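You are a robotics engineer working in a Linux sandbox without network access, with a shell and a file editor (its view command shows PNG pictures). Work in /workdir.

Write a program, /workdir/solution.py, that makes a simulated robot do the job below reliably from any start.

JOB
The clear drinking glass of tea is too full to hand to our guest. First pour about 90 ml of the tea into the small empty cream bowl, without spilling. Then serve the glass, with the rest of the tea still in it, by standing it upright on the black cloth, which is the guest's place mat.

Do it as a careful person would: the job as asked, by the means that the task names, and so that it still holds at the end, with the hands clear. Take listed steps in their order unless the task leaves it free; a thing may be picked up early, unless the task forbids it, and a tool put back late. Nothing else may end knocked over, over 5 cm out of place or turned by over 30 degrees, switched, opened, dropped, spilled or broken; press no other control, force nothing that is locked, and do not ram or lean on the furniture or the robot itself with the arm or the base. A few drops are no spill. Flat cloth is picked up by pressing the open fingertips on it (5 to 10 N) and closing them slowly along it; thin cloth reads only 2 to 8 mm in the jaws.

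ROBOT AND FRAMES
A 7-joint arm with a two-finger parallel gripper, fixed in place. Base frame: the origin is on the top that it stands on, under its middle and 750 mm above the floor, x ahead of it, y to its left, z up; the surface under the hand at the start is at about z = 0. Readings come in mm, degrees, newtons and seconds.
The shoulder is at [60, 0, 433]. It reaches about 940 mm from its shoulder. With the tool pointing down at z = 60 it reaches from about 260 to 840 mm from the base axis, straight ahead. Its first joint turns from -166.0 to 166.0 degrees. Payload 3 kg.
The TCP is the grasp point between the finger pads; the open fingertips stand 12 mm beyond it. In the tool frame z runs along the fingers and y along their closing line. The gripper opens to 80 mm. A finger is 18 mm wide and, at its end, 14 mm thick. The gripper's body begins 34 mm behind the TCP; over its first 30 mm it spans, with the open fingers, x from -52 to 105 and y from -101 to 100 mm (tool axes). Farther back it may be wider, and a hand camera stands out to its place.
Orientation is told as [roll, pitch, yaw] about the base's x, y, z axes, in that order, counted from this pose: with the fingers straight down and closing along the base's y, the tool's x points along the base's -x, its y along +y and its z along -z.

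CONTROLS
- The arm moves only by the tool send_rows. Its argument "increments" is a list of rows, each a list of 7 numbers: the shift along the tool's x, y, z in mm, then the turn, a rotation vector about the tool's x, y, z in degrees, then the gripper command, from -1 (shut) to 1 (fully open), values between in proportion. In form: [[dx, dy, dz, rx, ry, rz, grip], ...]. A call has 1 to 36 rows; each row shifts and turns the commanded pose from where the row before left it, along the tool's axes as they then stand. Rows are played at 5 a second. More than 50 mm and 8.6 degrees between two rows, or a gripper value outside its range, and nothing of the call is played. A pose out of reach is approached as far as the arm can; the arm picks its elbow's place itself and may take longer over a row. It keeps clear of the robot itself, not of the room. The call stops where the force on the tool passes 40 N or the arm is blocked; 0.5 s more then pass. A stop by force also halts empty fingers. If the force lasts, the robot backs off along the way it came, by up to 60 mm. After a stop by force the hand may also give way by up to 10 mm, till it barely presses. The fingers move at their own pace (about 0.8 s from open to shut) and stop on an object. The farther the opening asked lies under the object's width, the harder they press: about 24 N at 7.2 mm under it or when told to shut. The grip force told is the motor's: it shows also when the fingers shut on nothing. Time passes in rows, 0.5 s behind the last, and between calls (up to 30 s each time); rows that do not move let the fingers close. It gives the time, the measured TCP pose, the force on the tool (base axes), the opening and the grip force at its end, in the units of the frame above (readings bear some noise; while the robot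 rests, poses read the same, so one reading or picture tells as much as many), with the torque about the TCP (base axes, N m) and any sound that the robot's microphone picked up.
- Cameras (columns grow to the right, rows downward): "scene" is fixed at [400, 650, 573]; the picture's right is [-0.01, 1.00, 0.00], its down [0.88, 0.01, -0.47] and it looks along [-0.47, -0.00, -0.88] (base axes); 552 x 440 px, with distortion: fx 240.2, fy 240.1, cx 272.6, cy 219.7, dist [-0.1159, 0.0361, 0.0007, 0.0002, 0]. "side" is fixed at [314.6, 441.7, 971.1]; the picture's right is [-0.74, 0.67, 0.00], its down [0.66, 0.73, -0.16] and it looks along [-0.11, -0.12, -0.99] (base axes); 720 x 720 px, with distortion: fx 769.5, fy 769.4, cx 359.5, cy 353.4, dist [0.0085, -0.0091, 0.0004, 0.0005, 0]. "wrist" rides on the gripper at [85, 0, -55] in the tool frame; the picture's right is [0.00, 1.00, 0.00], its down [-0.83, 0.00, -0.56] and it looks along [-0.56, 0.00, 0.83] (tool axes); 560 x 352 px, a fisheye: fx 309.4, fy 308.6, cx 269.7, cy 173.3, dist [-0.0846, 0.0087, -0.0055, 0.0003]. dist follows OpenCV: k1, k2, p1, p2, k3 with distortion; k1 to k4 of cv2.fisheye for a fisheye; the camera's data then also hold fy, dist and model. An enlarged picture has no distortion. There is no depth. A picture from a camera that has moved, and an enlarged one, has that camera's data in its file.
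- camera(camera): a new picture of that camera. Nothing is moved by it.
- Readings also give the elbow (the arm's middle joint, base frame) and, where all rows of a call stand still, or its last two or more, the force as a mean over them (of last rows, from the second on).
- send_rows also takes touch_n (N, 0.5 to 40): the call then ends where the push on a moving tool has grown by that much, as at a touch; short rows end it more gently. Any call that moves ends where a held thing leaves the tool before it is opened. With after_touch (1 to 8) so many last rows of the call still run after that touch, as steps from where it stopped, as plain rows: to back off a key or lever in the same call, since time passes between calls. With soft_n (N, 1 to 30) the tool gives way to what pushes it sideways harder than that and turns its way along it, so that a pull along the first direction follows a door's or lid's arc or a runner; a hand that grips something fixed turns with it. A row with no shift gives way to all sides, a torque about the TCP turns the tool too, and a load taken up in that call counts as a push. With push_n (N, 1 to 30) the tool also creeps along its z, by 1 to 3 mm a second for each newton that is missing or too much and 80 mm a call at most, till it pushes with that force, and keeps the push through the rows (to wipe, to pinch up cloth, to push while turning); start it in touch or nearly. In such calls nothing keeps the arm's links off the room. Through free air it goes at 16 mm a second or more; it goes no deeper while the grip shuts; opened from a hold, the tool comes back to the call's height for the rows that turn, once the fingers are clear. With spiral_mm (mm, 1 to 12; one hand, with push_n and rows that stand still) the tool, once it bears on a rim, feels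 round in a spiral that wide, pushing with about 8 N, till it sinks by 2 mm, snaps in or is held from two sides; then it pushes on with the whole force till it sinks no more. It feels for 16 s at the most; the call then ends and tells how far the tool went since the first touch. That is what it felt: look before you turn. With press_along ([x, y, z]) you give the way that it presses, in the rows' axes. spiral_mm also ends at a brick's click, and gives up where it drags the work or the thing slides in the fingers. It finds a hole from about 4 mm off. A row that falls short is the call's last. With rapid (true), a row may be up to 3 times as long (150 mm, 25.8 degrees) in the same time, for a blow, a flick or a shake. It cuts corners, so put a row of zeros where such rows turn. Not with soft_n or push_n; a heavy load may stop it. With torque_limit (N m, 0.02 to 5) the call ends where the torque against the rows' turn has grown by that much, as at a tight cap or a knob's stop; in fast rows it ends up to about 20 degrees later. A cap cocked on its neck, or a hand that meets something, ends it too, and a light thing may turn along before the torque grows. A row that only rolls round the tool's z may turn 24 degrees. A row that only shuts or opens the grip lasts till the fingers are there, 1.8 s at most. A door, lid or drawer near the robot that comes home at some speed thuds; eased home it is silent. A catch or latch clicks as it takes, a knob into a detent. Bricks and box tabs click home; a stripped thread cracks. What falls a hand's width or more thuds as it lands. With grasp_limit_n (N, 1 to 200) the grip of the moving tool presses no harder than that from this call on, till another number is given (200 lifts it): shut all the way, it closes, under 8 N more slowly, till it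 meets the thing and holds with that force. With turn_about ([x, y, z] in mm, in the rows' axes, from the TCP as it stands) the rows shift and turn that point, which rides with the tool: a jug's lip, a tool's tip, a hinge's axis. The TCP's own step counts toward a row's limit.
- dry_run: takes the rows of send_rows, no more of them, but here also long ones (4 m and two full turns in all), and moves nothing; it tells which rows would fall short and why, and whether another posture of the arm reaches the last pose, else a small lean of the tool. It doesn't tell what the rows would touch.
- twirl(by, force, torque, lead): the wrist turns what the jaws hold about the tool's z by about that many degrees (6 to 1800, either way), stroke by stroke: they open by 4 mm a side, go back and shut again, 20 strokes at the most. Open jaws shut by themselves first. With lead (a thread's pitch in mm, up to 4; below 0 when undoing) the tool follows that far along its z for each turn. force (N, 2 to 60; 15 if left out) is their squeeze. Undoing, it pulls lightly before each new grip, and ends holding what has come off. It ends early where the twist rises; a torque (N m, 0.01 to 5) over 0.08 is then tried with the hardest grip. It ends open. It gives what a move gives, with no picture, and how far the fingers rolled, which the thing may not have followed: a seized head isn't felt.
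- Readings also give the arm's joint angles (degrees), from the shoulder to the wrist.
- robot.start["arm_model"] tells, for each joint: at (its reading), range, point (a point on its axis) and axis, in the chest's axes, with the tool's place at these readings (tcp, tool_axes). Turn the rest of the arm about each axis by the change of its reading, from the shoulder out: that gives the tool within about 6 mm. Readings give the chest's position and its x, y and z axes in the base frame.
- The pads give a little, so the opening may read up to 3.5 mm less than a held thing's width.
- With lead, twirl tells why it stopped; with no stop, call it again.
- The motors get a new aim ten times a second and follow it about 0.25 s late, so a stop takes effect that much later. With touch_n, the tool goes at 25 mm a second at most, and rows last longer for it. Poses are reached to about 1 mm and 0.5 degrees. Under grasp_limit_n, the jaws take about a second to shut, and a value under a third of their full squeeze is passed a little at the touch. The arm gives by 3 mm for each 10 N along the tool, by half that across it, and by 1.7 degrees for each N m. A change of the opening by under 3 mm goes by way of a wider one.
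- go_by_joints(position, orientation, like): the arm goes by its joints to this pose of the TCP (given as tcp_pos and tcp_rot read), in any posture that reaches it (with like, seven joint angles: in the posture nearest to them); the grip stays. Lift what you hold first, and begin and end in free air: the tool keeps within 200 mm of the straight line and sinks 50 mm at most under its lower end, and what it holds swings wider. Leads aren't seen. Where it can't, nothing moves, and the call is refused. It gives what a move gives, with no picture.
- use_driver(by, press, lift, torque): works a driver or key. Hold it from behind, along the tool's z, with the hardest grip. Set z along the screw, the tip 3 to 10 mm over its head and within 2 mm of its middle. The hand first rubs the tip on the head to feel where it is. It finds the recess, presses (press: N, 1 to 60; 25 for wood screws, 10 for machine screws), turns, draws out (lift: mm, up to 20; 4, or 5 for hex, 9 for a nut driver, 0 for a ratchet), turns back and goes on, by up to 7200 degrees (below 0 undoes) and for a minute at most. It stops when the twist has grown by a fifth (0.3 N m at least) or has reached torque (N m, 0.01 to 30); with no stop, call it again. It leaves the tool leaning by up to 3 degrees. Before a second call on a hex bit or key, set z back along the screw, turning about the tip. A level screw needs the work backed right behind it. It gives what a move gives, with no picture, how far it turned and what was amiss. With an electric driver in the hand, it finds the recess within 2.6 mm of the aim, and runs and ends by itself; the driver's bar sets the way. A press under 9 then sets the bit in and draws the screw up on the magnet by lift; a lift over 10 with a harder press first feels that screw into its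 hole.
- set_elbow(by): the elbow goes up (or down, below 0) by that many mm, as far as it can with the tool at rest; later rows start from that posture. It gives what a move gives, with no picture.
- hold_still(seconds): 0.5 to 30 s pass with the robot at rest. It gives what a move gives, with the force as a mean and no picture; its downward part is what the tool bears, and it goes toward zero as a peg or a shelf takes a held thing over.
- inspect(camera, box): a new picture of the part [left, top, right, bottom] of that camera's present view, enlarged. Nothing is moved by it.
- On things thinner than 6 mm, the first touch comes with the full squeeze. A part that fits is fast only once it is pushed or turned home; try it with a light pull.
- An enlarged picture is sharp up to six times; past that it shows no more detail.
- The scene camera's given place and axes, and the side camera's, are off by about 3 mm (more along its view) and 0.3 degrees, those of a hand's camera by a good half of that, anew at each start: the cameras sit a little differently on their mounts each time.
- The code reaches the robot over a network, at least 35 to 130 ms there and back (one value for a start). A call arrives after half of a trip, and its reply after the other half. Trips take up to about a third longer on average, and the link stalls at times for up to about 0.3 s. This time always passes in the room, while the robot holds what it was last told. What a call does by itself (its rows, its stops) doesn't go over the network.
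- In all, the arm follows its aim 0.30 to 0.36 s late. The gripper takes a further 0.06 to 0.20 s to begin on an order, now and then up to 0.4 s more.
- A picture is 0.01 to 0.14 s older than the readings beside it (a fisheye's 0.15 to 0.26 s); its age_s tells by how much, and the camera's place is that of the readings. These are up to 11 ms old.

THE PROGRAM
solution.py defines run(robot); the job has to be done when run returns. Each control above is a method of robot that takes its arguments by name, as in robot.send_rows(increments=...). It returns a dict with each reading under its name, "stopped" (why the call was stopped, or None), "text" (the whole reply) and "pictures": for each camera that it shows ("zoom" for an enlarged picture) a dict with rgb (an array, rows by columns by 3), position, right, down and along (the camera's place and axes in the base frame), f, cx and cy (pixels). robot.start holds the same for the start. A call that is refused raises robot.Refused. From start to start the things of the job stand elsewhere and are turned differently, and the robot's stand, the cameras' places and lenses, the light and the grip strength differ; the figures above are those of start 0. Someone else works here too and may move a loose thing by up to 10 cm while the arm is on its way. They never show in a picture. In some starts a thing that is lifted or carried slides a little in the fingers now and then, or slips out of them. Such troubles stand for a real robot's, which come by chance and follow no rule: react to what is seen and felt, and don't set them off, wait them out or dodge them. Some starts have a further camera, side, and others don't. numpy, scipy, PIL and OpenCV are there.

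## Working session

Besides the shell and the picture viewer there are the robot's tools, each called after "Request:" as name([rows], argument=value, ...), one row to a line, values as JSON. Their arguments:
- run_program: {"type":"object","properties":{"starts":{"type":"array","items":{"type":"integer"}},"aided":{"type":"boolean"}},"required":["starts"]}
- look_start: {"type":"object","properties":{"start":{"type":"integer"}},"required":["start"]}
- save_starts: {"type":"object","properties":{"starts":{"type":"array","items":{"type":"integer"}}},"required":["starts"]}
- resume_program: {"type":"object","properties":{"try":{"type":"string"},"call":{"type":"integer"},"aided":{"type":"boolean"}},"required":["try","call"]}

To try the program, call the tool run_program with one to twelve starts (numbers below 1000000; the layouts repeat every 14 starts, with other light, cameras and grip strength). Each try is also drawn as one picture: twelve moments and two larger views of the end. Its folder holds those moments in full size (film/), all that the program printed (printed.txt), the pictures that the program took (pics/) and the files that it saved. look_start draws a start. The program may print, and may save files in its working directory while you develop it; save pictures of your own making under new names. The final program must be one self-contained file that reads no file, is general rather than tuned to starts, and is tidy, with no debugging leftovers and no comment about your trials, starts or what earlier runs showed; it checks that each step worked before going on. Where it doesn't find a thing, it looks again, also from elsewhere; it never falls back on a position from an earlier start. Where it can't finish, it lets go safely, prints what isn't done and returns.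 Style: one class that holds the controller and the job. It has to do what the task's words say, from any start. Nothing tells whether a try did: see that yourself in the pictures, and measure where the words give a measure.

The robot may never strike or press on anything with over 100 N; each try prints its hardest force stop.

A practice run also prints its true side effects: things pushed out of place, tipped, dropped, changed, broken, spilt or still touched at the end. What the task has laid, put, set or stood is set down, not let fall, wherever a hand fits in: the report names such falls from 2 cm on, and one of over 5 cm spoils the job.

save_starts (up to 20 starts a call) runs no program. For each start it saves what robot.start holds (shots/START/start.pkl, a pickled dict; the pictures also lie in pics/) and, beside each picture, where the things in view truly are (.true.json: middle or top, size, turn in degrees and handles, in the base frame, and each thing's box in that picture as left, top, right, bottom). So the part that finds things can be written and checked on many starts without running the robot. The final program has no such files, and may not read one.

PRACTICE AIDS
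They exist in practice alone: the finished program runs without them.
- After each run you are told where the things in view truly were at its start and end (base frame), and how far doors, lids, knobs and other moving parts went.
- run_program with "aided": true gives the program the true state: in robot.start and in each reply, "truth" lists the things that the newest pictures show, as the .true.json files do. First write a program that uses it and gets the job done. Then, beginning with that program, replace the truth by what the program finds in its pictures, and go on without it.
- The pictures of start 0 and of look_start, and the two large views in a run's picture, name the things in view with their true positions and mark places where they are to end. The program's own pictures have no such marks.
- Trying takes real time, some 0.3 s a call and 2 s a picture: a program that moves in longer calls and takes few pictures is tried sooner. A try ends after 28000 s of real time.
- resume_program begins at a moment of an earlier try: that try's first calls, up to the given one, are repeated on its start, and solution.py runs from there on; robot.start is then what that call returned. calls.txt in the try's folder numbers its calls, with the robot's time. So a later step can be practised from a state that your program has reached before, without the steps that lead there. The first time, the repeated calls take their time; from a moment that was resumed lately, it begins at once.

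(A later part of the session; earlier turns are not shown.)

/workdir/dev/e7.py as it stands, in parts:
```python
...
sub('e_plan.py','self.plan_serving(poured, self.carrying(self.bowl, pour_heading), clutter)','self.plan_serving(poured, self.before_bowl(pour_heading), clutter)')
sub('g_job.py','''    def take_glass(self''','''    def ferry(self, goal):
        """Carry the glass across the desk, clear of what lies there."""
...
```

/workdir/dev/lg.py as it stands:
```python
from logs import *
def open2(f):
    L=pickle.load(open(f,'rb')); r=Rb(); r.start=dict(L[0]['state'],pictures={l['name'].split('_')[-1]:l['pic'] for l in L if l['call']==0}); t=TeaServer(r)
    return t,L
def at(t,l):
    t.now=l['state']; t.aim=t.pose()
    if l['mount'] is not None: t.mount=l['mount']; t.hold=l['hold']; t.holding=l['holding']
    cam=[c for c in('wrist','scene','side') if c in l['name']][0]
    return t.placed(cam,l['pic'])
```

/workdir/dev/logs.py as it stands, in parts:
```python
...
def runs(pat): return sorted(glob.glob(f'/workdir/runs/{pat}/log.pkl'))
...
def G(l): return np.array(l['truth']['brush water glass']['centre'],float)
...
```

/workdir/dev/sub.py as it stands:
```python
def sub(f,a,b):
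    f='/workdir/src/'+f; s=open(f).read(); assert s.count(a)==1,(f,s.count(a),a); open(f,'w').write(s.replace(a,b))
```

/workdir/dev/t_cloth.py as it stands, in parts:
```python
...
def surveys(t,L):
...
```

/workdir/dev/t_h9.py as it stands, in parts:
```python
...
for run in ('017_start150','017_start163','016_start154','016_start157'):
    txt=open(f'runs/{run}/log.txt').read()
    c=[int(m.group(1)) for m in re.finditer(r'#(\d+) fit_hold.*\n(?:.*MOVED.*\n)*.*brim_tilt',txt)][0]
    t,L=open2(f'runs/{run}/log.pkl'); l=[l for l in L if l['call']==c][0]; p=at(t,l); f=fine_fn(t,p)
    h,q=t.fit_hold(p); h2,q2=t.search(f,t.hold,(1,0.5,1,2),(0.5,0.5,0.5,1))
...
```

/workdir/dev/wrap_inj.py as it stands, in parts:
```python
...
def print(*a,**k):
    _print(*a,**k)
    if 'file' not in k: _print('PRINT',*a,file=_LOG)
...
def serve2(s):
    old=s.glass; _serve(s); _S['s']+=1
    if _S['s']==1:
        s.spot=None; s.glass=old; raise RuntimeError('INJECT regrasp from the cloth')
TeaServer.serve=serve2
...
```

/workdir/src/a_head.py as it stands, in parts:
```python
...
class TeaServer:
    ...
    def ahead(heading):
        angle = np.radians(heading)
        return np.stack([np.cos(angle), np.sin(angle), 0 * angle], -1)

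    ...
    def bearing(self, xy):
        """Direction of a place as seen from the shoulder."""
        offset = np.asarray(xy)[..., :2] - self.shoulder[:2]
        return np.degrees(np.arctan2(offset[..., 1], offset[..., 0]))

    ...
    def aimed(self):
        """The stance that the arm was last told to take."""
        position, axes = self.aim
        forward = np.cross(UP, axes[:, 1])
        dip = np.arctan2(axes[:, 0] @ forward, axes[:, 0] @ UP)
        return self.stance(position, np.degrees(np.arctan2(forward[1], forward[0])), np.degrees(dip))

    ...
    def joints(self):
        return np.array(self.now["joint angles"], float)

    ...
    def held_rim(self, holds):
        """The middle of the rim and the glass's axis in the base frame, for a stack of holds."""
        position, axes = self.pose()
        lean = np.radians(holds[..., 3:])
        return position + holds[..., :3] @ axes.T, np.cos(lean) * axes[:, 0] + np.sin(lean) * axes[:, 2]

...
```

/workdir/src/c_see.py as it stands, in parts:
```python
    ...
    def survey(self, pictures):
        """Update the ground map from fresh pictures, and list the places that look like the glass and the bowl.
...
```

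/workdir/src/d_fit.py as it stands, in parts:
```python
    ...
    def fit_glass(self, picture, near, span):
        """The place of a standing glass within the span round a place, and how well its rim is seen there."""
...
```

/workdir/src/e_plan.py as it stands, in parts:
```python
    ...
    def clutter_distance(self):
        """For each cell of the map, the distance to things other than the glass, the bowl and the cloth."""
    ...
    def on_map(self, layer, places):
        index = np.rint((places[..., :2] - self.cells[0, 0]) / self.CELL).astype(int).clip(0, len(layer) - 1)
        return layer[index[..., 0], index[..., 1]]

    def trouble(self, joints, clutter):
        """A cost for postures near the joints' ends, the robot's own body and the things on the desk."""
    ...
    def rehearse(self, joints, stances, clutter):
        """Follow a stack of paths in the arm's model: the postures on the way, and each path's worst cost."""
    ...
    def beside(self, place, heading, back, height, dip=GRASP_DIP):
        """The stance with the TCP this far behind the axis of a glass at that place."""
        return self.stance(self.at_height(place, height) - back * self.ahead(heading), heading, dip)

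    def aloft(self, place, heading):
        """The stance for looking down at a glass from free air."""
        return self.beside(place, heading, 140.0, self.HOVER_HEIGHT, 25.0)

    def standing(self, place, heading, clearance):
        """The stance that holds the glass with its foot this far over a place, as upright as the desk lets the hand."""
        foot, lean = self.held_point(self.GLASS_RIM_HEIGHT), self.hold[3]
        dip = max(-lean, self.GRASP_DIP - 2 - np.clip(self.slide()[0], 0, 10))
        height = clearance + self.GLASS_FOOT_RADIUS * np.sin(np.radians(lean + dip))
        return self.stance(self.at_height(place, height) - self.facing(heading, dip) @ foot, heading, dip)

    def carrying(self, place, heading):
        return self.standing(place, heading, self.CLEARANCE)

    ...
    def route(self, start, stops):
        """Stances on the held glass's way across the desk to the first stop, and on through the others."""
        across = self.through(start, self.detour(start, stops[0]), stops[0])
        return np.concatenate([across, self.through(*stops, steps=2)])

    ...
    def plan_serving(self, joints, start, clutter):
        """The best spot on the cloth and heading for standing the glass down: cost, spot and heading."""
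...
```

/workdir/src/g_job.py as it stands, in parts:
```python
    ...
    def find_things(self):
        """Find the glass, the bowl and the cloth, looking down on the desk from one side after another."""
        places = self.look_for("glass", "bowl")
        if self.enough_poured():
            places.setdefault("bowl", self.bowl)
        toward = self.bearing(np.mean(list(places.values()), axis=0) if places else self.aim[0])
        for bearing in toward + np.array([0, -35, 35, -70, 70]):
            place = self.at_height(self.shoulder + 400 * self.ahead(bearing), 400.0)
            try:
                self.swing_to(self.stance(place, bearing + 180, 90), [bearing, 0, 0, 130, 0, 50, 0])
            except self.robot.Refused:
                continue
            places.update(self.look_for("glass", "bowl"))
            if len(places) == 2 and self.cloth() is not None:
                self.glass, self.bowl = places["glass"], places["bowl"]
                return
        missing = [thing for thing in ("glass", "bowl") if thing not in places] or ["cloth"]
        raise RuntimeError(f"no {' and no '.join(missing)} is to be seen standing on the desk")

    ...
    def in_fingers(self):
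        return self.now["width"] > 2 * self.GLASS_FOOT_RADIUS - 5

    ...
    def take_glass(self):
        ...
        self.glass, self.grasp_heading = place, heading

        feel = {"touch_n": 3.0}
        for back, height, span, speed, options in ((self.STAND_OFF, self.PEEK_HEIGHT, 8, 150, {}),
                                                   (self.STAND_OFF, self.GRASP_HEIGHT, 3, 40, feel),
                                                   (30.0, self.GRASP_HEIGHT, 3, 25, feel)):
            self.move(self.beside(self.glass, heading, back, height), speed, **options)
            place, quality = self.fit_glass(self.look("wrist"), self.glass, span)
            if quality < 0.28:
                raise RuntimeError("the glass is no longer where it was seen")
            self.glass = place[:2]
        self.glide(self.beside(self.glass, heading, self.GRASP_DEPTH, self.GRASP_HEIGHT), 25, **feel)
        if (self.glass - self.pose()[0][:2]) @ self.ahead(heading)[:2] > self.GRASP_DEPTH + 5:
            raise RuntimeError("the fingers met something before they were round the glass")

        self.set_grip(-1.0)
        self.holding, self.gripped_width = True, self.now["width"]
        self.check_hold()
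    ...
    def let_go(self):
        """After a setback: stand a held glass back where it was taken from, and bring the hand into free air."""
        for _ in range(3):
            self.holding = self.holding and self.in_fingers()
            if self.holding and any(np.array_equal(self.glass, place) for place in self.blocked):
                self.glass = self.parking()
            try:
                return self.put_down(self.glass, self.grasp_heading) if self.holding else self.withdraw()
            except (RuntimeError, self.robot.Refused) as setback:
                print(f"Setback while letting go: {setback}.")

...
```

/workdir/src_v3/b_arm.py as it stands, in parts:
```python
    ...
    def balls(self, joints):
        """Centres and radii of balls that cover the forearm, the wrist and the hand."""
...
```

View /workdir/dev/m.png

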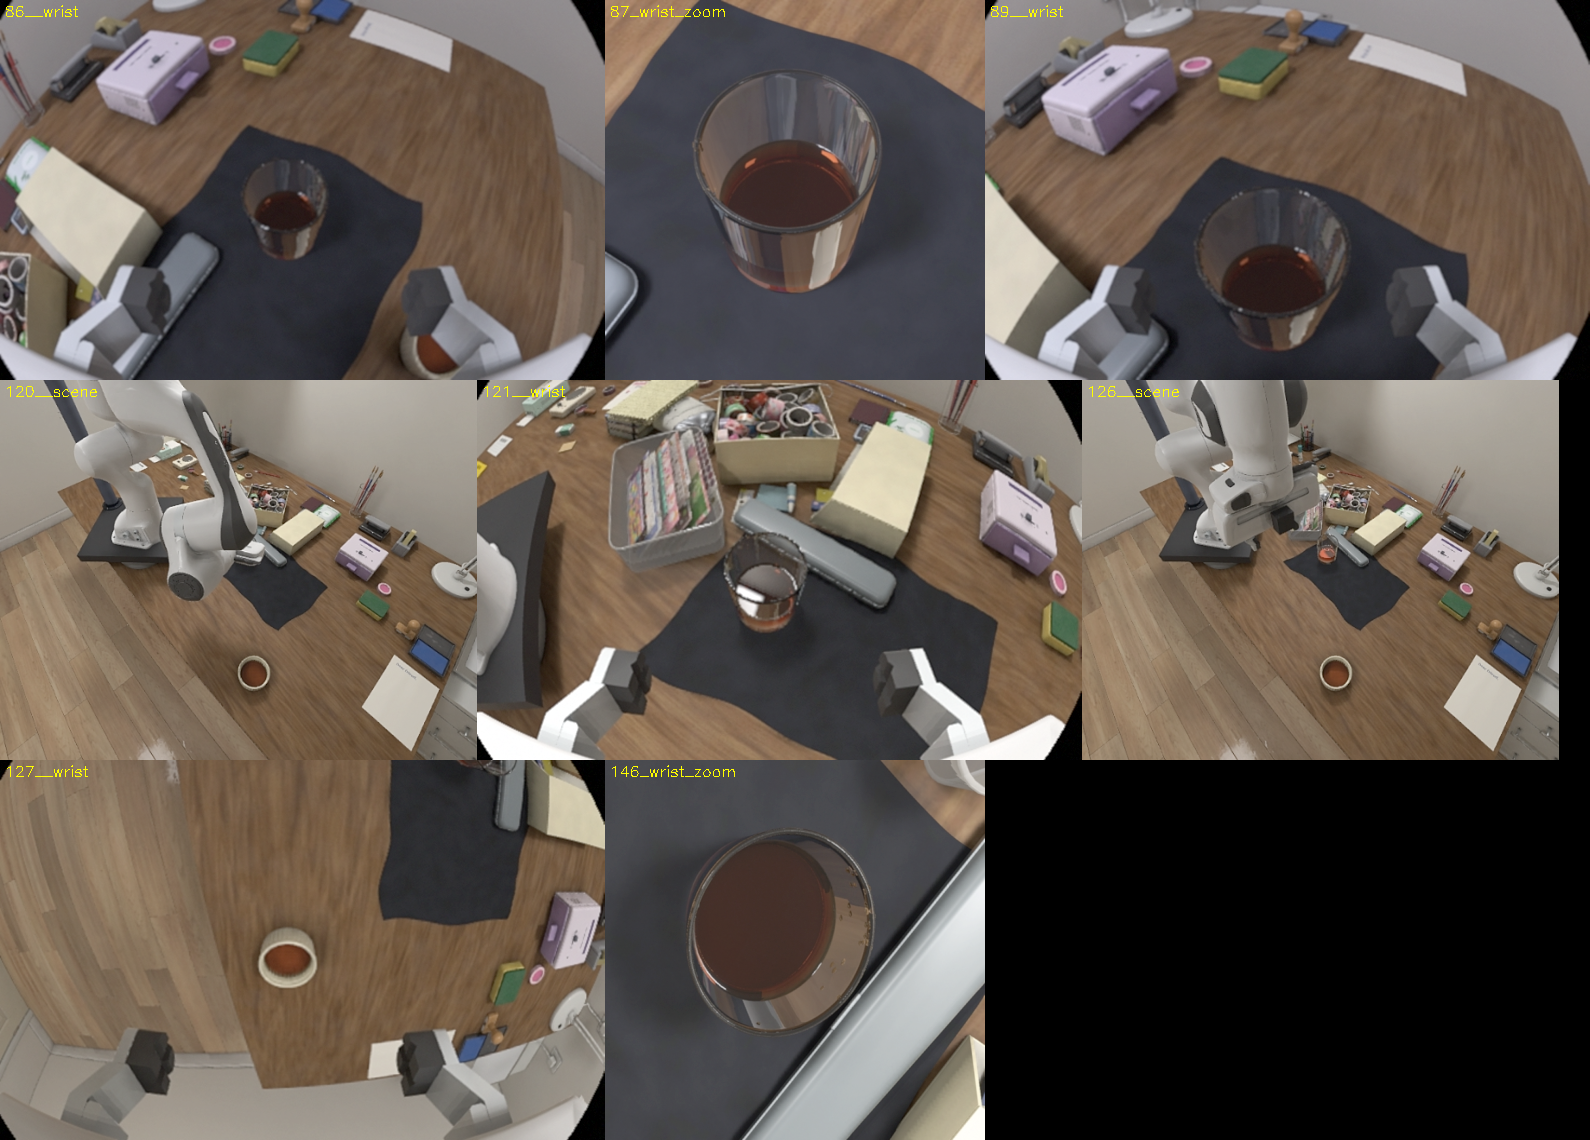

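```bash
cd /workdir; python - <<'E'
import sys; sys.path.insert(0,'dev')
from sub import sub
sub('g_job.py','''            if quality < 0.28:
''','''            # Against the black cloth the rim is faint; that is enough to bear out the place already measured.
            if quality < (0.14 if np.linalg.norm(place[:2] - self.glass) < 2.5 else 0.28):
''')
sub('g_job.py','''            self.holding = self.holding and self.in_fingers()
''','''            if self.holding and not self.in_fingers():
                self.holding, self.glass = False, self.held_rim(self.hold)[0][:2]
''')
sub('g_job.py','''        toward = self.bearing(np.mean(list(places.values()), axis=0) if places else self.aim[0])
''','''        known = [place for place in {"glass": self.glass, "bowl": self.bowl, **places}.values() if place is not None]
        toward = self.bearing(np.mean(known, axis=0) if known else self.aim[0])
''')
E
sed -i 's/s.glass=old; raise/s.glass=s.glass+[35,-30]; raise/' dev/wrap_inj.py; dev/build.sh dev/wrap_inj.py
cat > dev/t_false.py <<'E'
import sys; sys.path.insert(0,'dev')
from lg import *
import re
rng=np.random.default_rng(0); res=[]
for f in runs('017_*')[:6]+runs('019_start146'):
    txt=open(f.replace('.pkl','.txt')).read(); t,L=open2(f)
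    cs=[int(m.group(1)) for m in re.finditer(r'#(\d+) fit_glass',txt)]
    ls=[l for l in L if l['call'] in cs and l['name'].endswith('__wrist')][:3]
    for l,span in zip(ls,(8,3,3)):
        p=at(t,l); g=G(l)[:2]
        for k in range(12):
            d=rng.uniform(8,60); near=g+d*t.ahead(rng.uniform(0,360))[:2]
            pl,q=t.fit_glass(p,near,span); sh=np.linalg.norm(pl[:2]-near); e=np.linalg.norm(pl[:2]-g)
            res.append((span,d,sh,q,e))
r=np.array(res); bad=r[(r[:,4]>3)]
print(len(r),'accepted wrong (new rule):',np.round(bad[(bad[:,3]>0.14)&(bad[:,2]<2.5)],2).tolist(),'old rule:',np.round(bad[bad[:,3]>0.28],2).tolist())
E
python dev/t_false.py
```

```text
252 accepted wrong (new rule): [[3.0, 32.96, 1.97, 0.16, 33.57], [3.0, 53.83, 2.11, 0.17, 52.94], [3.0, 27.85, 0.21, 0.15, 27.73], [3.0, 59.69, 2.24, 0.18, 61.93], [3.0, 44.84, 1.64, 0.17, 43.51]] old rule: [[3.0, 50.54, 3.81, 0.3, 53.27], [3.0, 45.27, 6.93, 0.29, 46.0], [3.0, 59.13, 6.72, 0.3, 64.32]]
```

Request:
run_program(starts=[155,158,151], aided=true)

```text
start 155: the program ran to its end; ended at 369 s after 161 calls; force stops 0; side effects: none; picture: runs/020_start155/film.png
truly, at the start (base frame, mm): brush water glass middle [313.0, 746.0, 46.0], turned 131.0 degrees; brush bowl middle [210.0, 363.0, 23.0], turned -134.0 degrees; work cloth middle [51.0, 500.0, 1.0]
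truly, at the end (base frame, mm): brush water glass middle [161.0, 559.0, 47.0], turned -178.0 degrees; brush bowl middle [210.0, 363.0, 23.0], turned -134.0 degrees; work cloth middle [51.0, 499.0, 1.0]; pen case lid middle [-81.0, 500.0, 22.0], turned to -0.0 degrees (shut 0.0, open 115.0); pen case middle [-81.0, 500.0, 7.0], turned 45.0 degrees; eraser middle [-148.0, 543.0, 7.0], turned 63.0 degrees; mini glue bottle middle [-173.0, 503.0, 11.0], turned -21.0 degrees; rosy sticker pack middle [-197.0, 353.0, 37.0], turned 3.0 degrees; mini memo pad middle [-166.0, 559.0, 6.0], turned 63.0 degrees; landscape sticker pack middle [-204.0, 351.0, 37.0], turned 3.0 degrees; memo block middle [-188.0, 483.0, 3.0], turned -29.0 degrees; memo flag pack middle [-189.0, 435.0, 1.0], turned -26.0 degrees; narrow dotted washi tape middle [-241.0, 454.0, 63.0], turned 76.0 degrees; wide cloud washi tape middle [-229.0, 565.0, 79.0], turned 63.0 degrees; pebble sticker pack middle [-197.0, 334.0, 31.0], turned 3.0 degrees; wash washi tape middle [-250.0, 446.0, 73.0], turned -123.0 degrees
truly, parts that move: resin lamp switch slides from 0 (shut) to 12 (open) mm: 0 at the start, 0 to 0 on the way, 0 at the end; resin lamp drawer slides from 0 (shut) to 105 (open) mm: 0 at the start, 0 to 0 on the way, 0 at the end; pen case lid turns from 0 (shut) to 115 (open) degrees: -0 at the start, -0 to -0 on the way, -0 at the end
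Setback: INJECT regrasp from the cloth.
Setback: something is in the way of the glass as it comes down.
Done: about 95 ml are in the bowl, and the glass stands on the cloth.

start 158: the program ran to its end; ended at 290 s after 149 calls; force stops 0; side effects: none; picture: runs/020_start158/film.png
truly, at the start (base frame, mm): brush water glass middle [288.0, 715.0, 46.0], turned -140.0 degrees; brush bowl middle [256.0, 400.0, 23.0], turned 143.0 degrees; work cloth middle [51.0, 500.0, 1.0]; pen case lid middle [-81.0, 500.0, 22.0], turned to -0.0 degrees (shut 0.0, open 115.0); pen case middle [-81.0, 500.0, 7.0], turned 45.0 degrees; rosy sticker pack middle [-196.0, 353.0, 39.0], turned 0.0 degrees; eraser middle [-148.0, 543.0, 7.0], turned 63.0 degrees; wash washi tape middle [-250.0, 446.0, 73.0], turned -123.0 degrees; landscape sticker pack middle [-203.0, 351.0, 38.0], turned 0.0 degrees; mini glue bottle middle [-173.0, 503.0, 11.0], turned -21.0 degrees; wide cloud washi tape middle [-229.0, 565.0, 79.0], turned 63.0 degrees; pebble sticker pack middle [-198.0, 335.0, 33.0], turned 0.0 degrees; memo flag pack middle [-189.0, 435.0, 1.0], turned -26.0 degrees; memo block middle [-188.0, 483.0, 3.0], turned -29.0 degrees; wide leaf washi tape middle [-246.0, 481.0, 57.0], turned 55.0 degrees; blossom washi tape middle [-270.0, 450.0, 83.0], turned 53.0 degrees
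truly, at the end (base frame, mm): brush water glass middle [179.0, 519.0, 47.0], turned -152.0 degrees; brush bowl middle [256.0, 400.0, 23.0], turned 143.0 degrees; work cloth middle [51.0, 499.0, 1.0]; pen case lid middle [-81.0, 500.0, 22.0], turned to -0.0 degrees (shut 0.0, open 115.0); pen case middle [-81.0, 500.0, 7.0], turned 45.0 degrees; mini glue bottle middle [-173.0, 503.0, 11.0], turned -21.0 degrees; wide cloud washi tape middle [-229.0, 565.0, 79.0], turned 63.0 degrees; memo block middle [-188.0, 483.0, 3.0], turned -29.0 degrees; memo flag pack middle [-189.0, 435.0, 1.0], turned -26.0 degrees; wash washi tape middle [-250.0, 446.0, 73.0], turned -123.0 degrees; landscape sticker pack middle [-204.0, 348.0, 37.0], turned 1.0 degrees; pebble sticker pack middle [-198.0, 332.0, 32.0], turned 1.0 degrees; wide moss washi tape middle [-239.0, 525.0, 59.0], turned 40.0 degrees; wide leaf washi tape middle [-246.0, 481.0, 57.0], turned 55.0 degrees; wide garden washi tape middle [-258.0, 542.0, 88.0], turned 25.0 degrees; blossom washi tape middle [-270.0, 450.0, 83.0], turned 53.0 degrees
truly, parts that move: pen case lid turns from 0 (shut) to 115 (open) degrees: -0 at the start, -0 to -0 on the way, -0 at the end; resin lamp switch slides from 0 (shut) to 12 (open) mm: 0 at the start, 0 to 0 on the way, 0 at the end; resin lamp drawer slides from 0 (shut) to 105 (open) mm: 0 at the start, 0 to 0 on the way, 0 at the end
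Setback: INJECT regrasp from the cloth.
Setback: something is in the way of the glass as it comes down.
Done: about 83 ml are in the bowl, and the glass stands on the cloth.

start 151: the program ran to its end; ended at 208 s after 94 calls; force stops 0; side effects: none; picture: runs/020_start151/film.png
truly, at the start (base frame, mm): brush water glass middle [359.0, 751.0, 46.0], turned -159.0 degrees; brush bowl middle [377.0, 392.0, 23.0], turned 133.0 degrees; work cloth middle [51.0, 500.0, 1.0]
truly, at the end (base frame, mm): brush water glass middle [62.0, 480.0, 47.0], turned -110.0 degrees; brush bowl middle [377.0, 392.0, 23.0], turned 133.0 degrees; work cloth middle [51.0, 500.0, 1.0]; pen case lid middle [-81.0, 500.0, 22.0], turned to -0.0 degrees (shut 0.0, open 115.0); pen case middle [-81.0, 500.0, 7.0], turned 45.0 degrees; rosy sticker pack middle [-196.0, 353.0, 39.0], turned 0.0 degrees; pebble sticker pack middle [-198.0, 335.0, 33.0], turned 0.0 degrees; landscape sticker pack middle [-203.0, 351.0, 38.0], turned 0.0 degrees; eraser middle [-148.0, 543.0, 7.0], turned 63.0 degrees
truly, parts that move: resin lamp switch slides from 0 (shut) to 12 (open) mm: 0 at the start, 0 to 0 on the way, 0 at the end; resin lamp drawer slides from 0 (shut) to 105 (open) mm: 0 at the start, 0 to 0 on the way, 0 at the end; pen case lid turns from 0 (shut) to 115 (open) degrees: -0 at the start, -0 to -0 on the way, -0 at the end
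Setback: INJECT regrasp from the cloth.
Done: about 96 ml are in the bowl, and the glass stands on the cloth.
```

```bash
cd /workdir; for s in 155 158; do echo == $s; grep -v "MOVED wide night" runs/020_start$s/log.txt | sed -n '/INJECT/,/in the way/p' | grep -v "fit_glass\|fit_level\|fit_bowl" | cut -c1-170 | head -50; done
```

```text
== 155
PRINT Setback: INJECT regrasp from the cloth.
    #76 look_for glass bowl -> {glass:[106.1, 558.6], bowl:[212.0, 365.0]} 
[77 479s] go_by t195.3  [143.7, 391.1, 399.9] q [77, -24, 1, 148, 0, 56, 0] F [-0.1, 0.7, -0.5] w 80.2 0.0 
    #81 look_for glass bowl -> {glass:[106.1, 558.6], bowl:[212.5, 365.2]} 
    #81 plan_posture -> (70.29, [71.7, -3.7, 25.7, 161.9, -146.0, 45.7, -11.5]) 
[82 509s] go_by t212.6  [59.0, 426.7, 259.8] q [72, -4, 25, 162, -146, 46, -11] F [1.0, -0.1, -0.3] w 80.2 0.0 
    #83 fit_mount -> ([83.7, 2.0, -54.7], 0.92) 
[85 515s] send_8 t215.7  [83.4, 503.6, 141.2] q [72, 34, 20, 146, -159, 79, -11] F [-0.4, 0.5, -0.9] w 80.2 0.1 
[87 521s] send_18 t221.1  [83.3, 505.0, 46.7] q [86, 50, 8, 136, -158, 84, -4] F [0.2, -0.2, 0.3] w 80.2 0.1 
[89 528s] send_8 t223.7  [92.5, 528.8, 46.7] q [85, 51, 7, 132, -159, 81, -4] F [-1.3, 0.1, 0.4] w 80.2 0.1 
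[91 534s] send_7 t226.2  [99.7, 549.7, 47.6] q [85, 51, 6, 129, -160, 78, -5] F [-0.1, 0.0, 0.6] w 80.2 0.1 
[92 537s] send_1 t227.9  [99.7, 549.8, 47.7] q [85, 52, 6, 129, -160, 78, -5] F [-0.02, -0.45, 0.58] w 75.4 20.4 
    #93 fit_hold -> ([45.3, 0.0, -1.5, -13.2], 0.83)  err [0.5, -0.3, -0.1] tilt 0.7 true 0
[94 549s] send_11 t232.6  [99.3, 548.6, 115.6] q [84, 40, 7, 136, -159, 74, -6] F [0.1, -0.1, -3.7] w 75.1 19.9 
    #95 fit_hold -> ([45.1, -0.1, -0.5, -13.2], 0.81)  err [0.2, 0.2, 1.0] tilt 0.3 true 1
[96 568s] hold_ t245.0  [99.1, 548.7, 116.0] q [84, 40, 7, 136, -159, 74, -6] F [0.03, 0.05, -3.52] w 75.1 19.9 
    #96 load -> 3.52  ml 90.7
    #97 fit_hold -> ([45.0, -0.1, -0.5, -13.2], 0.80)  err [0.5, -0.0, 0.9] tilt 0.2 true 1
    #97 gauge -> 95.04 
    #99 look_for -> {} 
    #99 plan_serving -> (15.97, [60.0, 439.9], 10.00) 
[100 590s] send_14 t252.5  [53.7, 449.8, 117.9] q [88, 46, 25, 127, -90, 95, -10] F [-0.6, -0.5, -3.5] w 75.1 20.2 
[101 593s] send_2 t253.7  [49.4, 437.2, 118.1] q [89, 48, 26, 125, -84, 97, -8] F [-0.5, -0.1, -3.6] w 74.4 18.4 
    #102 fit_hold -> ([44.4, -0.2, 0.8, -12.7], 0.73)  err [0.7, -0.0, 0.6] tilt 0.5 true 1
[103 606s] send_9 t258.2  [49.0, 437.9, 70.3] q [91, 55, 24, 120, -86, 97, -6] F [-0.2, -0.1, -2.6] w 74.4 18.1 ['the wrist leant on something, up to 5 N']
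    #104 fit_hold -> ([43.8, -0.3, 0.1, -14.4], 0.58)  err [0.6, 0.0, 0.7] tilt 1.7 true 1
[105 625s] send_19 t261.6 stopped in row 7: the arm was blocked (hand on something out [49.0, 441.3, 68.7] q [91, 56, 24, 119, -86, 97, -6] F [0.3, 1.1, -3.6] w 74.4 18.3
   MOVED pebble sticker pack [-198.0, 334.0, 32.0] [-198.0, 333.0, 35.0]
[106 634s] send_19 t263.5 stopped in row 7: the arm was blocked (hand on something out [48.4, 443.7, 68.6] q [91, 56, 24, 119, -86, 97, -6] F [0.7, 0.6, -3.2] w 74.4 18.6
[107 644s] send_19 t265.3 stopped in row 7: the arm was blocked (hand on something out [48.0, 446.9, 67.9] q [91, 56, 23, 118, -86, 97, -6] F [0.2, 1.2, -2.9] w 74.4 19.0
    #108 fit_hold -> ([43.7, -0.4, -0.2, -14.9], 0.59)  err [0.1, -0.1, 0.8] tilt 2.1 true 1
[109 666s] send_6 t269.0  [48.0, 446.8, 97.3] q [90, 51, 25, 121, -85, 97, -8] F [0.5, -0.5, -3.7] w 74.4 17.8 ['the wrist leant on something, up to 17 N', 'hardest press
   MOVED rosy sticker pack [-197.0, 355.0, 42.0] [-197.0, 353.0, 37.0]
   MOVED landscape sticker pack [-204.0, 352.0, 41.0] [-204.0, 351.0, 37.0]
   MOVED pebble sticker pack [-198.0, 335.0, 38.0] [-197.0, 334.0, 31.0]
   MOVED bunny sticker book [-215.0, 360.0, 33.0] [-215.0, 359.0, 29.0]
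    #110 fit_hold -> ([44.0, -0.3, 0.7, -13.4], 0.70)  err [-0.3, -0.8, 0.9] tilt 0.6 true 1
PRINT Setback: something is in the way of the glass as it comes down.
== 158
PRINT Setback: INJECT regrasp from the cloth.
    #63 look_for glass bowl -> {glass:[118.4, 541.0], bowl:[256.4, 405.4]} 
[64 343s] go_by t127.4  [164.2, 386.4, 399.9] q [73, -24, 2, 148, 1, 56, -1] F [-0.1, 0.3, 0.0] w 80.1 0.0 
    #70 look_for glass bowl -> {glass:[118.4, 541.0], bowl:[256.4, 405.4]} 
    #70 plan_posture -> (58.83, [73.0, -2.5, 31.2, 161.1, -124.7, 50.4, -18.1]) 
[71 371s] go_by t138.8  [45.6, 420.9, 259.8] q [74, -2, 30, 161, -125, 51, -18] F [-0.2, -0.1, -0.3] w 80.1 0.0 
    #72 fit_mount -> ([86.1, 1.9, -55.3], 0.90) 
[74 378s] send_8 t141.9  [89.1, 490.3, 139.0] q [74, 35, 22, 146, -144, 83, -11] F [0.0, 0.3, -0.3] w 80.1 0.0 
[76 386s] send_18 t147.2  [89.1, 490.7, 46.7] q [77, 53, 18, 136, -148, 90, -8] F [0.7, -0.1, -0.8] w 80.1 0.0 
[78 400s] send_8 t149.8  [103.5, 512.1, 46.6] q [76, 53, 17, 133, -150, 86, -9] F [0.1, 0.5, -0.5] w 80.1 0.1 
[80 412s] send_7 t152.1  [113.7, 531.3, 46.6] q [76, 53, 16, 130, -151, 84, -10] F [-0.4, -0.6, -0.7] w 80.1 0.0 
[81 415s] send_1 t153.9  [113.6, 531.1, 46.6] q [76, 53, 16, 130, -151, 84, -10] F [-0.09, -0.48, 0.15] w 74.4 25.3 
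    #82 fit_hold -> ([46.4, 0.0, -1.3, -14.2], 0.88)  err [0.6, 0.4, 1.0] tilt 0.1 true 0
[83 431s] send_11 t158.6  [112.7, 528.7, 114.9] q [74, 41, 18, 138, -148, 79, -12] F [-0.3, -0.3, -3.7] w 74.4 25.1 
    #84 fit_hold -> ([46.8, -0.0, -1.2, -13.5], 0.91)  err [1.2, 0.1, 1.0] tilt 0.8 true 0
[85 452s] hold_ t171.0  [112.7, 528.7, 114.8] q [74, 41, 18, 138, -148, 79, -12] F [0.0, -0.08, -3.76] w 74.3 25.0 
    #85 load -> 3.76  ml 115.2
    #86 fit_hold -> ([46.7, 0.0, -1.3, -13.8], 0.91)  err [1.1, 0.1, 1.2] tilt 0.6 true 0
    #86 gauge -> 107.42 
    #88 look_for -> {} 
    #88 plan_serving -> (19.50, [19.9, 439.9], 15.19) 
[89 469s] send_2 t176.4  [100.8, 520.2, 115.4] q [75, 41, 20, 138, -141, 82, -12] F [0.7, -0.1, -3.7] w 74.3 25.2 
[90 474s] send_10 t179.1  [10.7, 436.9, 115.5] q [83, 52, 37, 125, -90, 104, -8] F [-0.6, 1.1, -5.0] w 74.1 24.7 
    #91 fit_hold -> ([45.7, 0.1, 2.8, -11.3], 0.83)  err [0.8, 0.4, 0.8] tilt 2.8 true 3
[92 486s] send_9 t183.3 stopped in row 8: the force on the tool changed by as much a [9.4, 436.4, 81.2] q [86, 58, 34, 121, -92, 105, -7] F [0.4, -0.2, -2.7] w 74.1 24.5 
   MOVED pebble sticker pack [-198.0, 335.0, 33.0] [-198.0, 332.0, 32.0]
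   MOVED bear sticker book [-215.0, 336.0, 27.0] [-215.0, 333.0, 27.0]
   MOVED toadstool sticker book [-214.0, 318.0, 26.0] [-214.0, 315.0, 26.0]
    #93 fit_hold -> ([45.7, 0.1, 2.8, -11.5], 0.70)  err [0.9, 0.1, 1.7] tilt 1.4 true 2
[94 502s] send_26 t186.1 stopped in row 3: the force on the tool changed by as much a [9.2, 437.1, 81.5] q [86, 58, 34, 121, -92, 105, -6] F [0.6, 0.5, -2.3] w 74.1 24.1 
[95 507s] send_26 t187.6 stopped in row 4: the force on the tool changed by as much a [9.3, 437.2, 81.3] q [86, 58, 34, 121, -92, 105, -6] F [1.1, 0.2, -3.2] w 74.1 23.8 
[96 512s] send_26 t188.6 stopped in row 2: the force on the tool changed by as much a [9.6, 437.6, 81.1] q [86, 58, 34, 120, -92, 105, -6] F [0.6, 0.6, -3.3] w 74.1 24.0 
    #97 fit_hold -> ([45.7, 0.1, 2.8, -11.4], 0.71)  err [0.7, -0.3, 1.0] tilt 1.2 true 1
[98 526s] send_6 t192.3  [9.9, 436.9, 111.3] q [85, 54, 35, 124, -90, 105, -8] F [-0.1, 0.7, -3.6] w 74.1 24.4 
    #99 fit_hold -> ([45.8, 0.1, 3.0, -11.2], 0.82)  err [1.1, -0.6, 1.3] tilt 1.2 true 1
PRINT Setback: something is in the way of the glass as it comes down.
```

View /workdir/runs/020_start155/film.png

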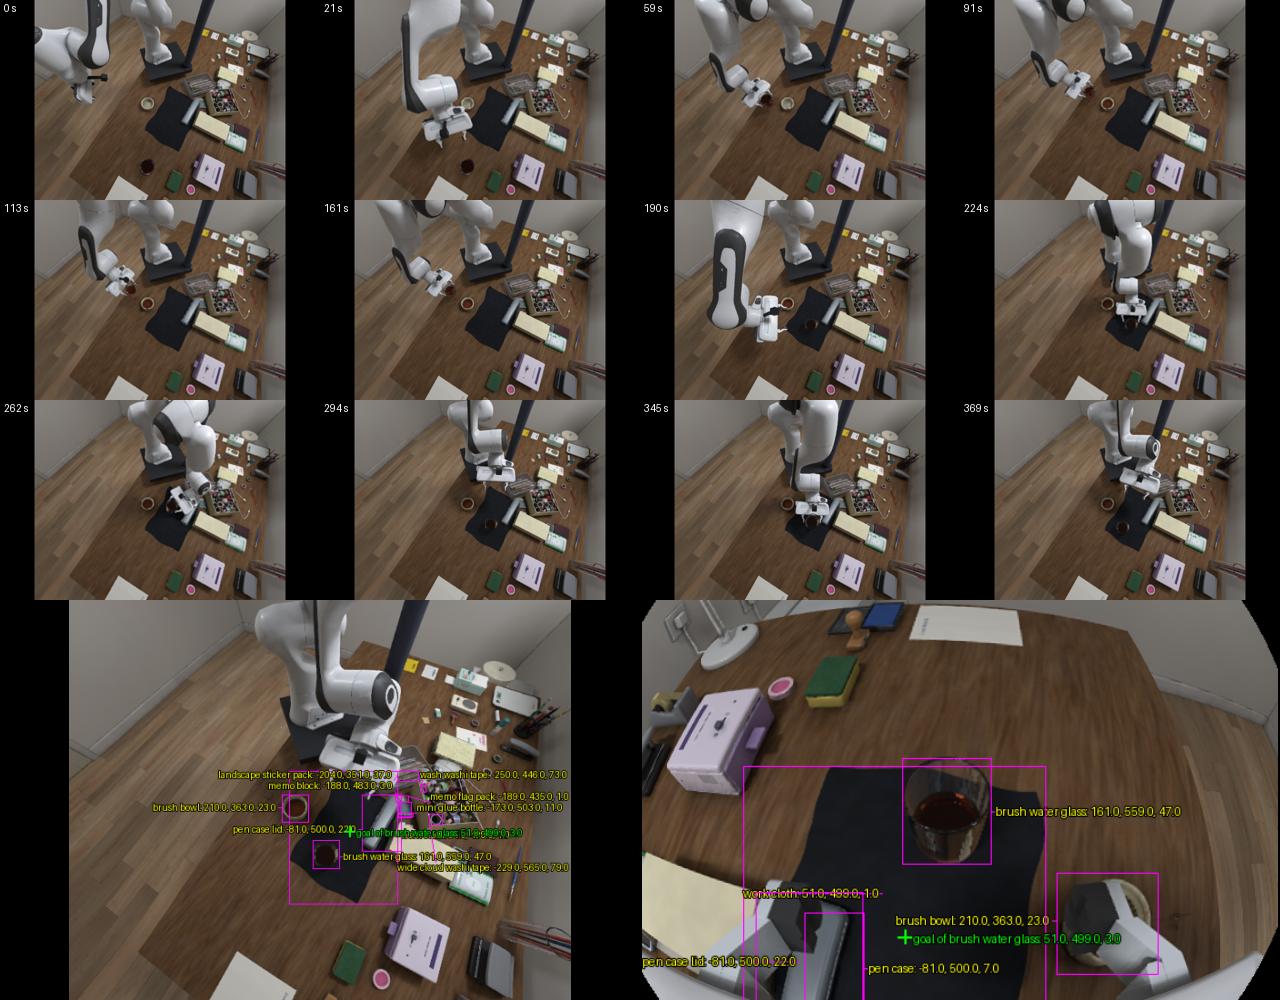

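```bash
cd /workdir; grep -h "plan_serving" runs/01[5-9]*/log.txt runs/020*/log.txt | sed 's/.*-> (//; s/,.*//' | sort -n | tr '\n' ' '; echo;  grep -h "plan_pour" runs/01[5-9]*/log.txt | sed 's/.*-> (//; s/,.*//' | sort -n | tr '\n' ' '; echo; grep -l "leant\|blocked" runs/01[5-9]*/log.txt runs/02*/log.txt
cat > dev/replay.py <<'E'
import sys; sys.path.insert(0,'dev')
from t_cloth import *
def replay(run,upto):
    t,L=open2(f'runs/{run}/log.pkl'); txt=open(f'runs/{run}/log.txt').read()
    for ls in surveys(t,L):
        if ls[0]['call']>upto: break
        pics={l['name'].split('_')[-1]:at(t,l) for l in ls}; T=ls[-1]['truth']
        if ls[0]['call']>12 and not t.holding: t.glass=np.array(T['brush water glass']['centre'][:2])
        t.survey(pics)
        t.bowl=np.array(T['brush bowl']['centre'][:2])
        if not t.holding: t.glass=np.array(T['brush water glass']['centre'][:2])
    return t
def parts(self, joints, clutter):
    centres, radii = self.balls(joints)
    def gap_to_column(distance, top): return (np.hypot(np.maximum(distance, 0), np.maximum(centres[..., 2] - top, 0)) - radii).min(-1)
    def gap_to_round(place, radius, top): return gap_to_column(np.linalg.norm(centres[..., :2] - place[:2], axis=-1) - radius, top)
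    plate = (np.linalg.norm(centres - centres.clip(*self.PLATE), axis=-1) - radii).min(-1)
    return np.stack([plate,gap_to_round(np.array(self.POST), self.POST[2], 2000),gap_to_round(self.shoulder, 85, self.shoulder[2]),gap_to_round(self.bowl, self.BOWL_RADIUS, self.BOWL_HEIGHT),gap_to_column(self.on_map(clutter, centres), 60),np.minimum(joints - self.joint_range[:, 0], self.joint_range[:, 1] - joints).min(-1)],-1)
E
cat > dev/t_s1.py <<'E'
from replay import *
t=replay('020_start155',99); cl=t.clutter_distance(); print(t.plan_serving(t.joints(),t.aimed(),cl)); print(t.joint_range.T)
for spot,h in ((t.glass,70.),(np.array([60.,440]),10.)):
    stops=[t.carrying(spot,h),t.standing(spot,h,0.0),t.beside(spot,h,t.STAND_OFF,t.GRASP_HEIGHT),t.aloft(spot,h)]
    way=t.route(t.aimed(),stops)[:,None]
    P,c=t.rehearse(t.joints()[None],way,cl); print(c)
    for w,p in zip(way,P): print(w[0].round(),p[0].round(),parts(t,p,cl)[0].round(),t.trouble(p,cl))
E
cd dev; ln -sfn ../runs runs 2>/dev/null; cd ..; rm -f dev/runs; python dev/t_s1.py
```

```text
0.10 0.12 0.14 0.14 0.14 0.15 0.15 0.16 0.16 0.16 0.18 0.20 0.21 0.21 0.22 0.22 0.24 0.25 0.27 0.28 0.28 0.30 0.32 0.33 0.36 0.39 0.44 0.47 0.50 0.69 0.69 0.74 0.77 0.82 0.92 1.55 1.55 1.57 1.68 1.99 2.11 2.11 2.24 2.24 2.28 2.61 2.62 2.85 2.85 2.97 3.01 3.02 3.24 3.51 3.88 4.67 4.72 4.98 7.88 15.97 19.50 
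0.08 0.08 0.08 0.10 0.11 0.13 0.13 0.13 0.14 0.15 0.17 0.17 0.17 0.17 0.18 0.19 0.19 0.21 0.21 0.21 0.21 0.21 0.22 0.22 0.23 0.25 0.25 0.25 0.25 0.25 0.25 0.25 0.25 0.26 0.30 0.30 0.32 0.35 0.35 0.35 0.35 0.37 0.37 0.39 0.40 0.40 0.41 0.41 0.41 0.41 0.41 0.41 0.41 0.41 0.44 0.44 0.47 0.47 0.47 0.48 0.50 0.53 0.92 1.57 
runs/020_start155/log.txt
(np.float64(4.136590275502918), array([100. , 539.9]), np.float64(65.76360520094116))
[[-164.  -99. -164.    6. -164.  -33. -209.]
 [ 164.   99.  164.  174.  164.  179.  119.]]
[4.7]
[ 99. 548. 116.  70.  13.] [  84.   40.    7.  136. -159.   74.   -6.] [ 92. 101. 203.  79.  45.   5.] [0.9]
[ 99. 548. 116.  70.  13.] [  84.   39.    7.  136. -159.   74.   -6.] [ 92. 101. 203.  79.  46.   5.] [0.9]
[ 99. 548. 116.  70.  13.] [  84.   39.    7.  137. -159.   74.   -6.] [ 92. 101. 203.  79.  46.   5.] [0.9]
[ 99. 548. 117.  70.  13.] [  84.   39.    7.  137. -159.   74.   -6.] [ 92. 100. 203.  79.  46.   5.] [0.9]
[ 99. 548. 117.  70.  13.] [  84.   39.    7.  137. -159.   74.   -6.] [ 92. 100. 203.  79.  46.   5.] [0.9]
[ 99. 548. 117.  70.  13.] [  84.   39.    7.  137. -159.   74.   -6.] [ 92. 100. 203.  79.  46.   5.] [0.9]
[ 99. 548. 117.  70.  13.] [  84.   39.    7.  137. -159.   74.   -6.] [ 92. 100. 203.  79.  46.   5.] [0.9]
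[ 99. 548. 117.  70.  13.] [  84.   39.    7.  137. -159.   74.   -6.] [ 92. 100. 203.  79.  46.   5.] [0.9]
[ 99. 548.  82.  70.  13.] [  85.   46.    7.  133. -159.   77.   -5.] [ 79. 111. 197.  50.  15.   5.] [1.2]
[ 99. 548.  47.  70.  13.] [  85.   52.    7.  129. -160.   79.   -5.] [ 74. 121. 192.  26.  -2.   4.] [4.7]
[ 91. 527.  47.  70.  14.] [  85.   51.    7.  133. -159.   82.   -4.] [ 54. 116. 187.  23.   8.   5.] [2.1]
[ 83. 505.  47.  70.  14.] [  86.   50.    8.  136. -158.   84.   -3.] [ 33. 112. 167.  23.  27.   6.] [1.5]
[ 67. 466. 154.  70.  20.] [  84.   26.   13.  152. -153.   70.   -6.] [ 89.  68. 137. 107.  97.  11.] [0.2]
[ 54. 425. 260.  70.  25.] [  82.   -4.   16.  162. -144.   46.  -13.] [187.  60. 101. 210. 203.  12.] [0.1]
[15.]
[ 86. 524. 116.  57.  13.] [  86.   40.   13.  137. -139.   79.   -9.] [ 92.  87. 186.  81.  43.  25.] [0.]
[ 75. 500. 116.  43.  13.] [  87.   42.   18.  136. -121.   84.  -10.] [100.  76. 179.  92.  42.  38.] [0.]
[ 64. 475. 116.  30.  13.] [  88.   44.   22.  132. -105.   90.  -10.] [111.  70. 190. 101.  43.  42.] [0.]
[ 54. 449. 117.  16.  13.] [ 89.  46.  25. 127. -90.  95.  -9.] [105.  65. 195. 108.  45.  47.] [0.]
[ 53. 447. 117.  15.  13.] [ 89.  47.  25. 127. -89.  95.  -9.] [105.  65. 195. 109.  45.  47.] [0.]
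[ 52. 444. 117.  13.  13.] [ 89.  47.  26. 126. -87.  96.  -9.] [104.  65. 195. 111.  45.  48.] [0.]
[ 51. 441. 117.  12.  13.] [ 89.  47.  26. 126. -86.  96.  -8.] [104.  66. 195. 112.  45.  48.] [0.]
[ 50. 438. 117.  10.  13.] [ 89.  47.  26. 125. -84.  97.  -8.] [103.  67. 194. 114.  46.  49.] [0.]
[ 50. 438.  82.  10.  13.] [ 90.  53.  24. 121. -86.  97.  -6.] [ 97.  69. 190.  98.  14.  46.] [0.3]
[ 50. 438.  47.  10.  13.] [ 91.  59.  23. 117. -87.  96.  -5.] [ 82.  71. 187.  92. -15.  40.] [9.]
[ 28. 435.  47.  10.  14.] [ 93.  60.  24. 116. -86.  98.  -5.] [ 80.  64. 187. 114. -22.  39.] [12.9]
[  6. 430.  47.  10.  14.] [ 94.  60.  26. 115. -84.  99.  -5.] [ 77.  59. 186. 136. -25.  39.] [15.]
[-36. 425. 154.  10.  20.] [ 90.  43.  35. 124. -76.  98. -11.] [115.  45. 198. 205.  72.  50.] [0.]
[-78. 416. 260.  10.  25.] [ 85.  27.  46. 128. -64.  96. -20.] [188.  10. 216. 302. 175.  46.] [4.8]
```

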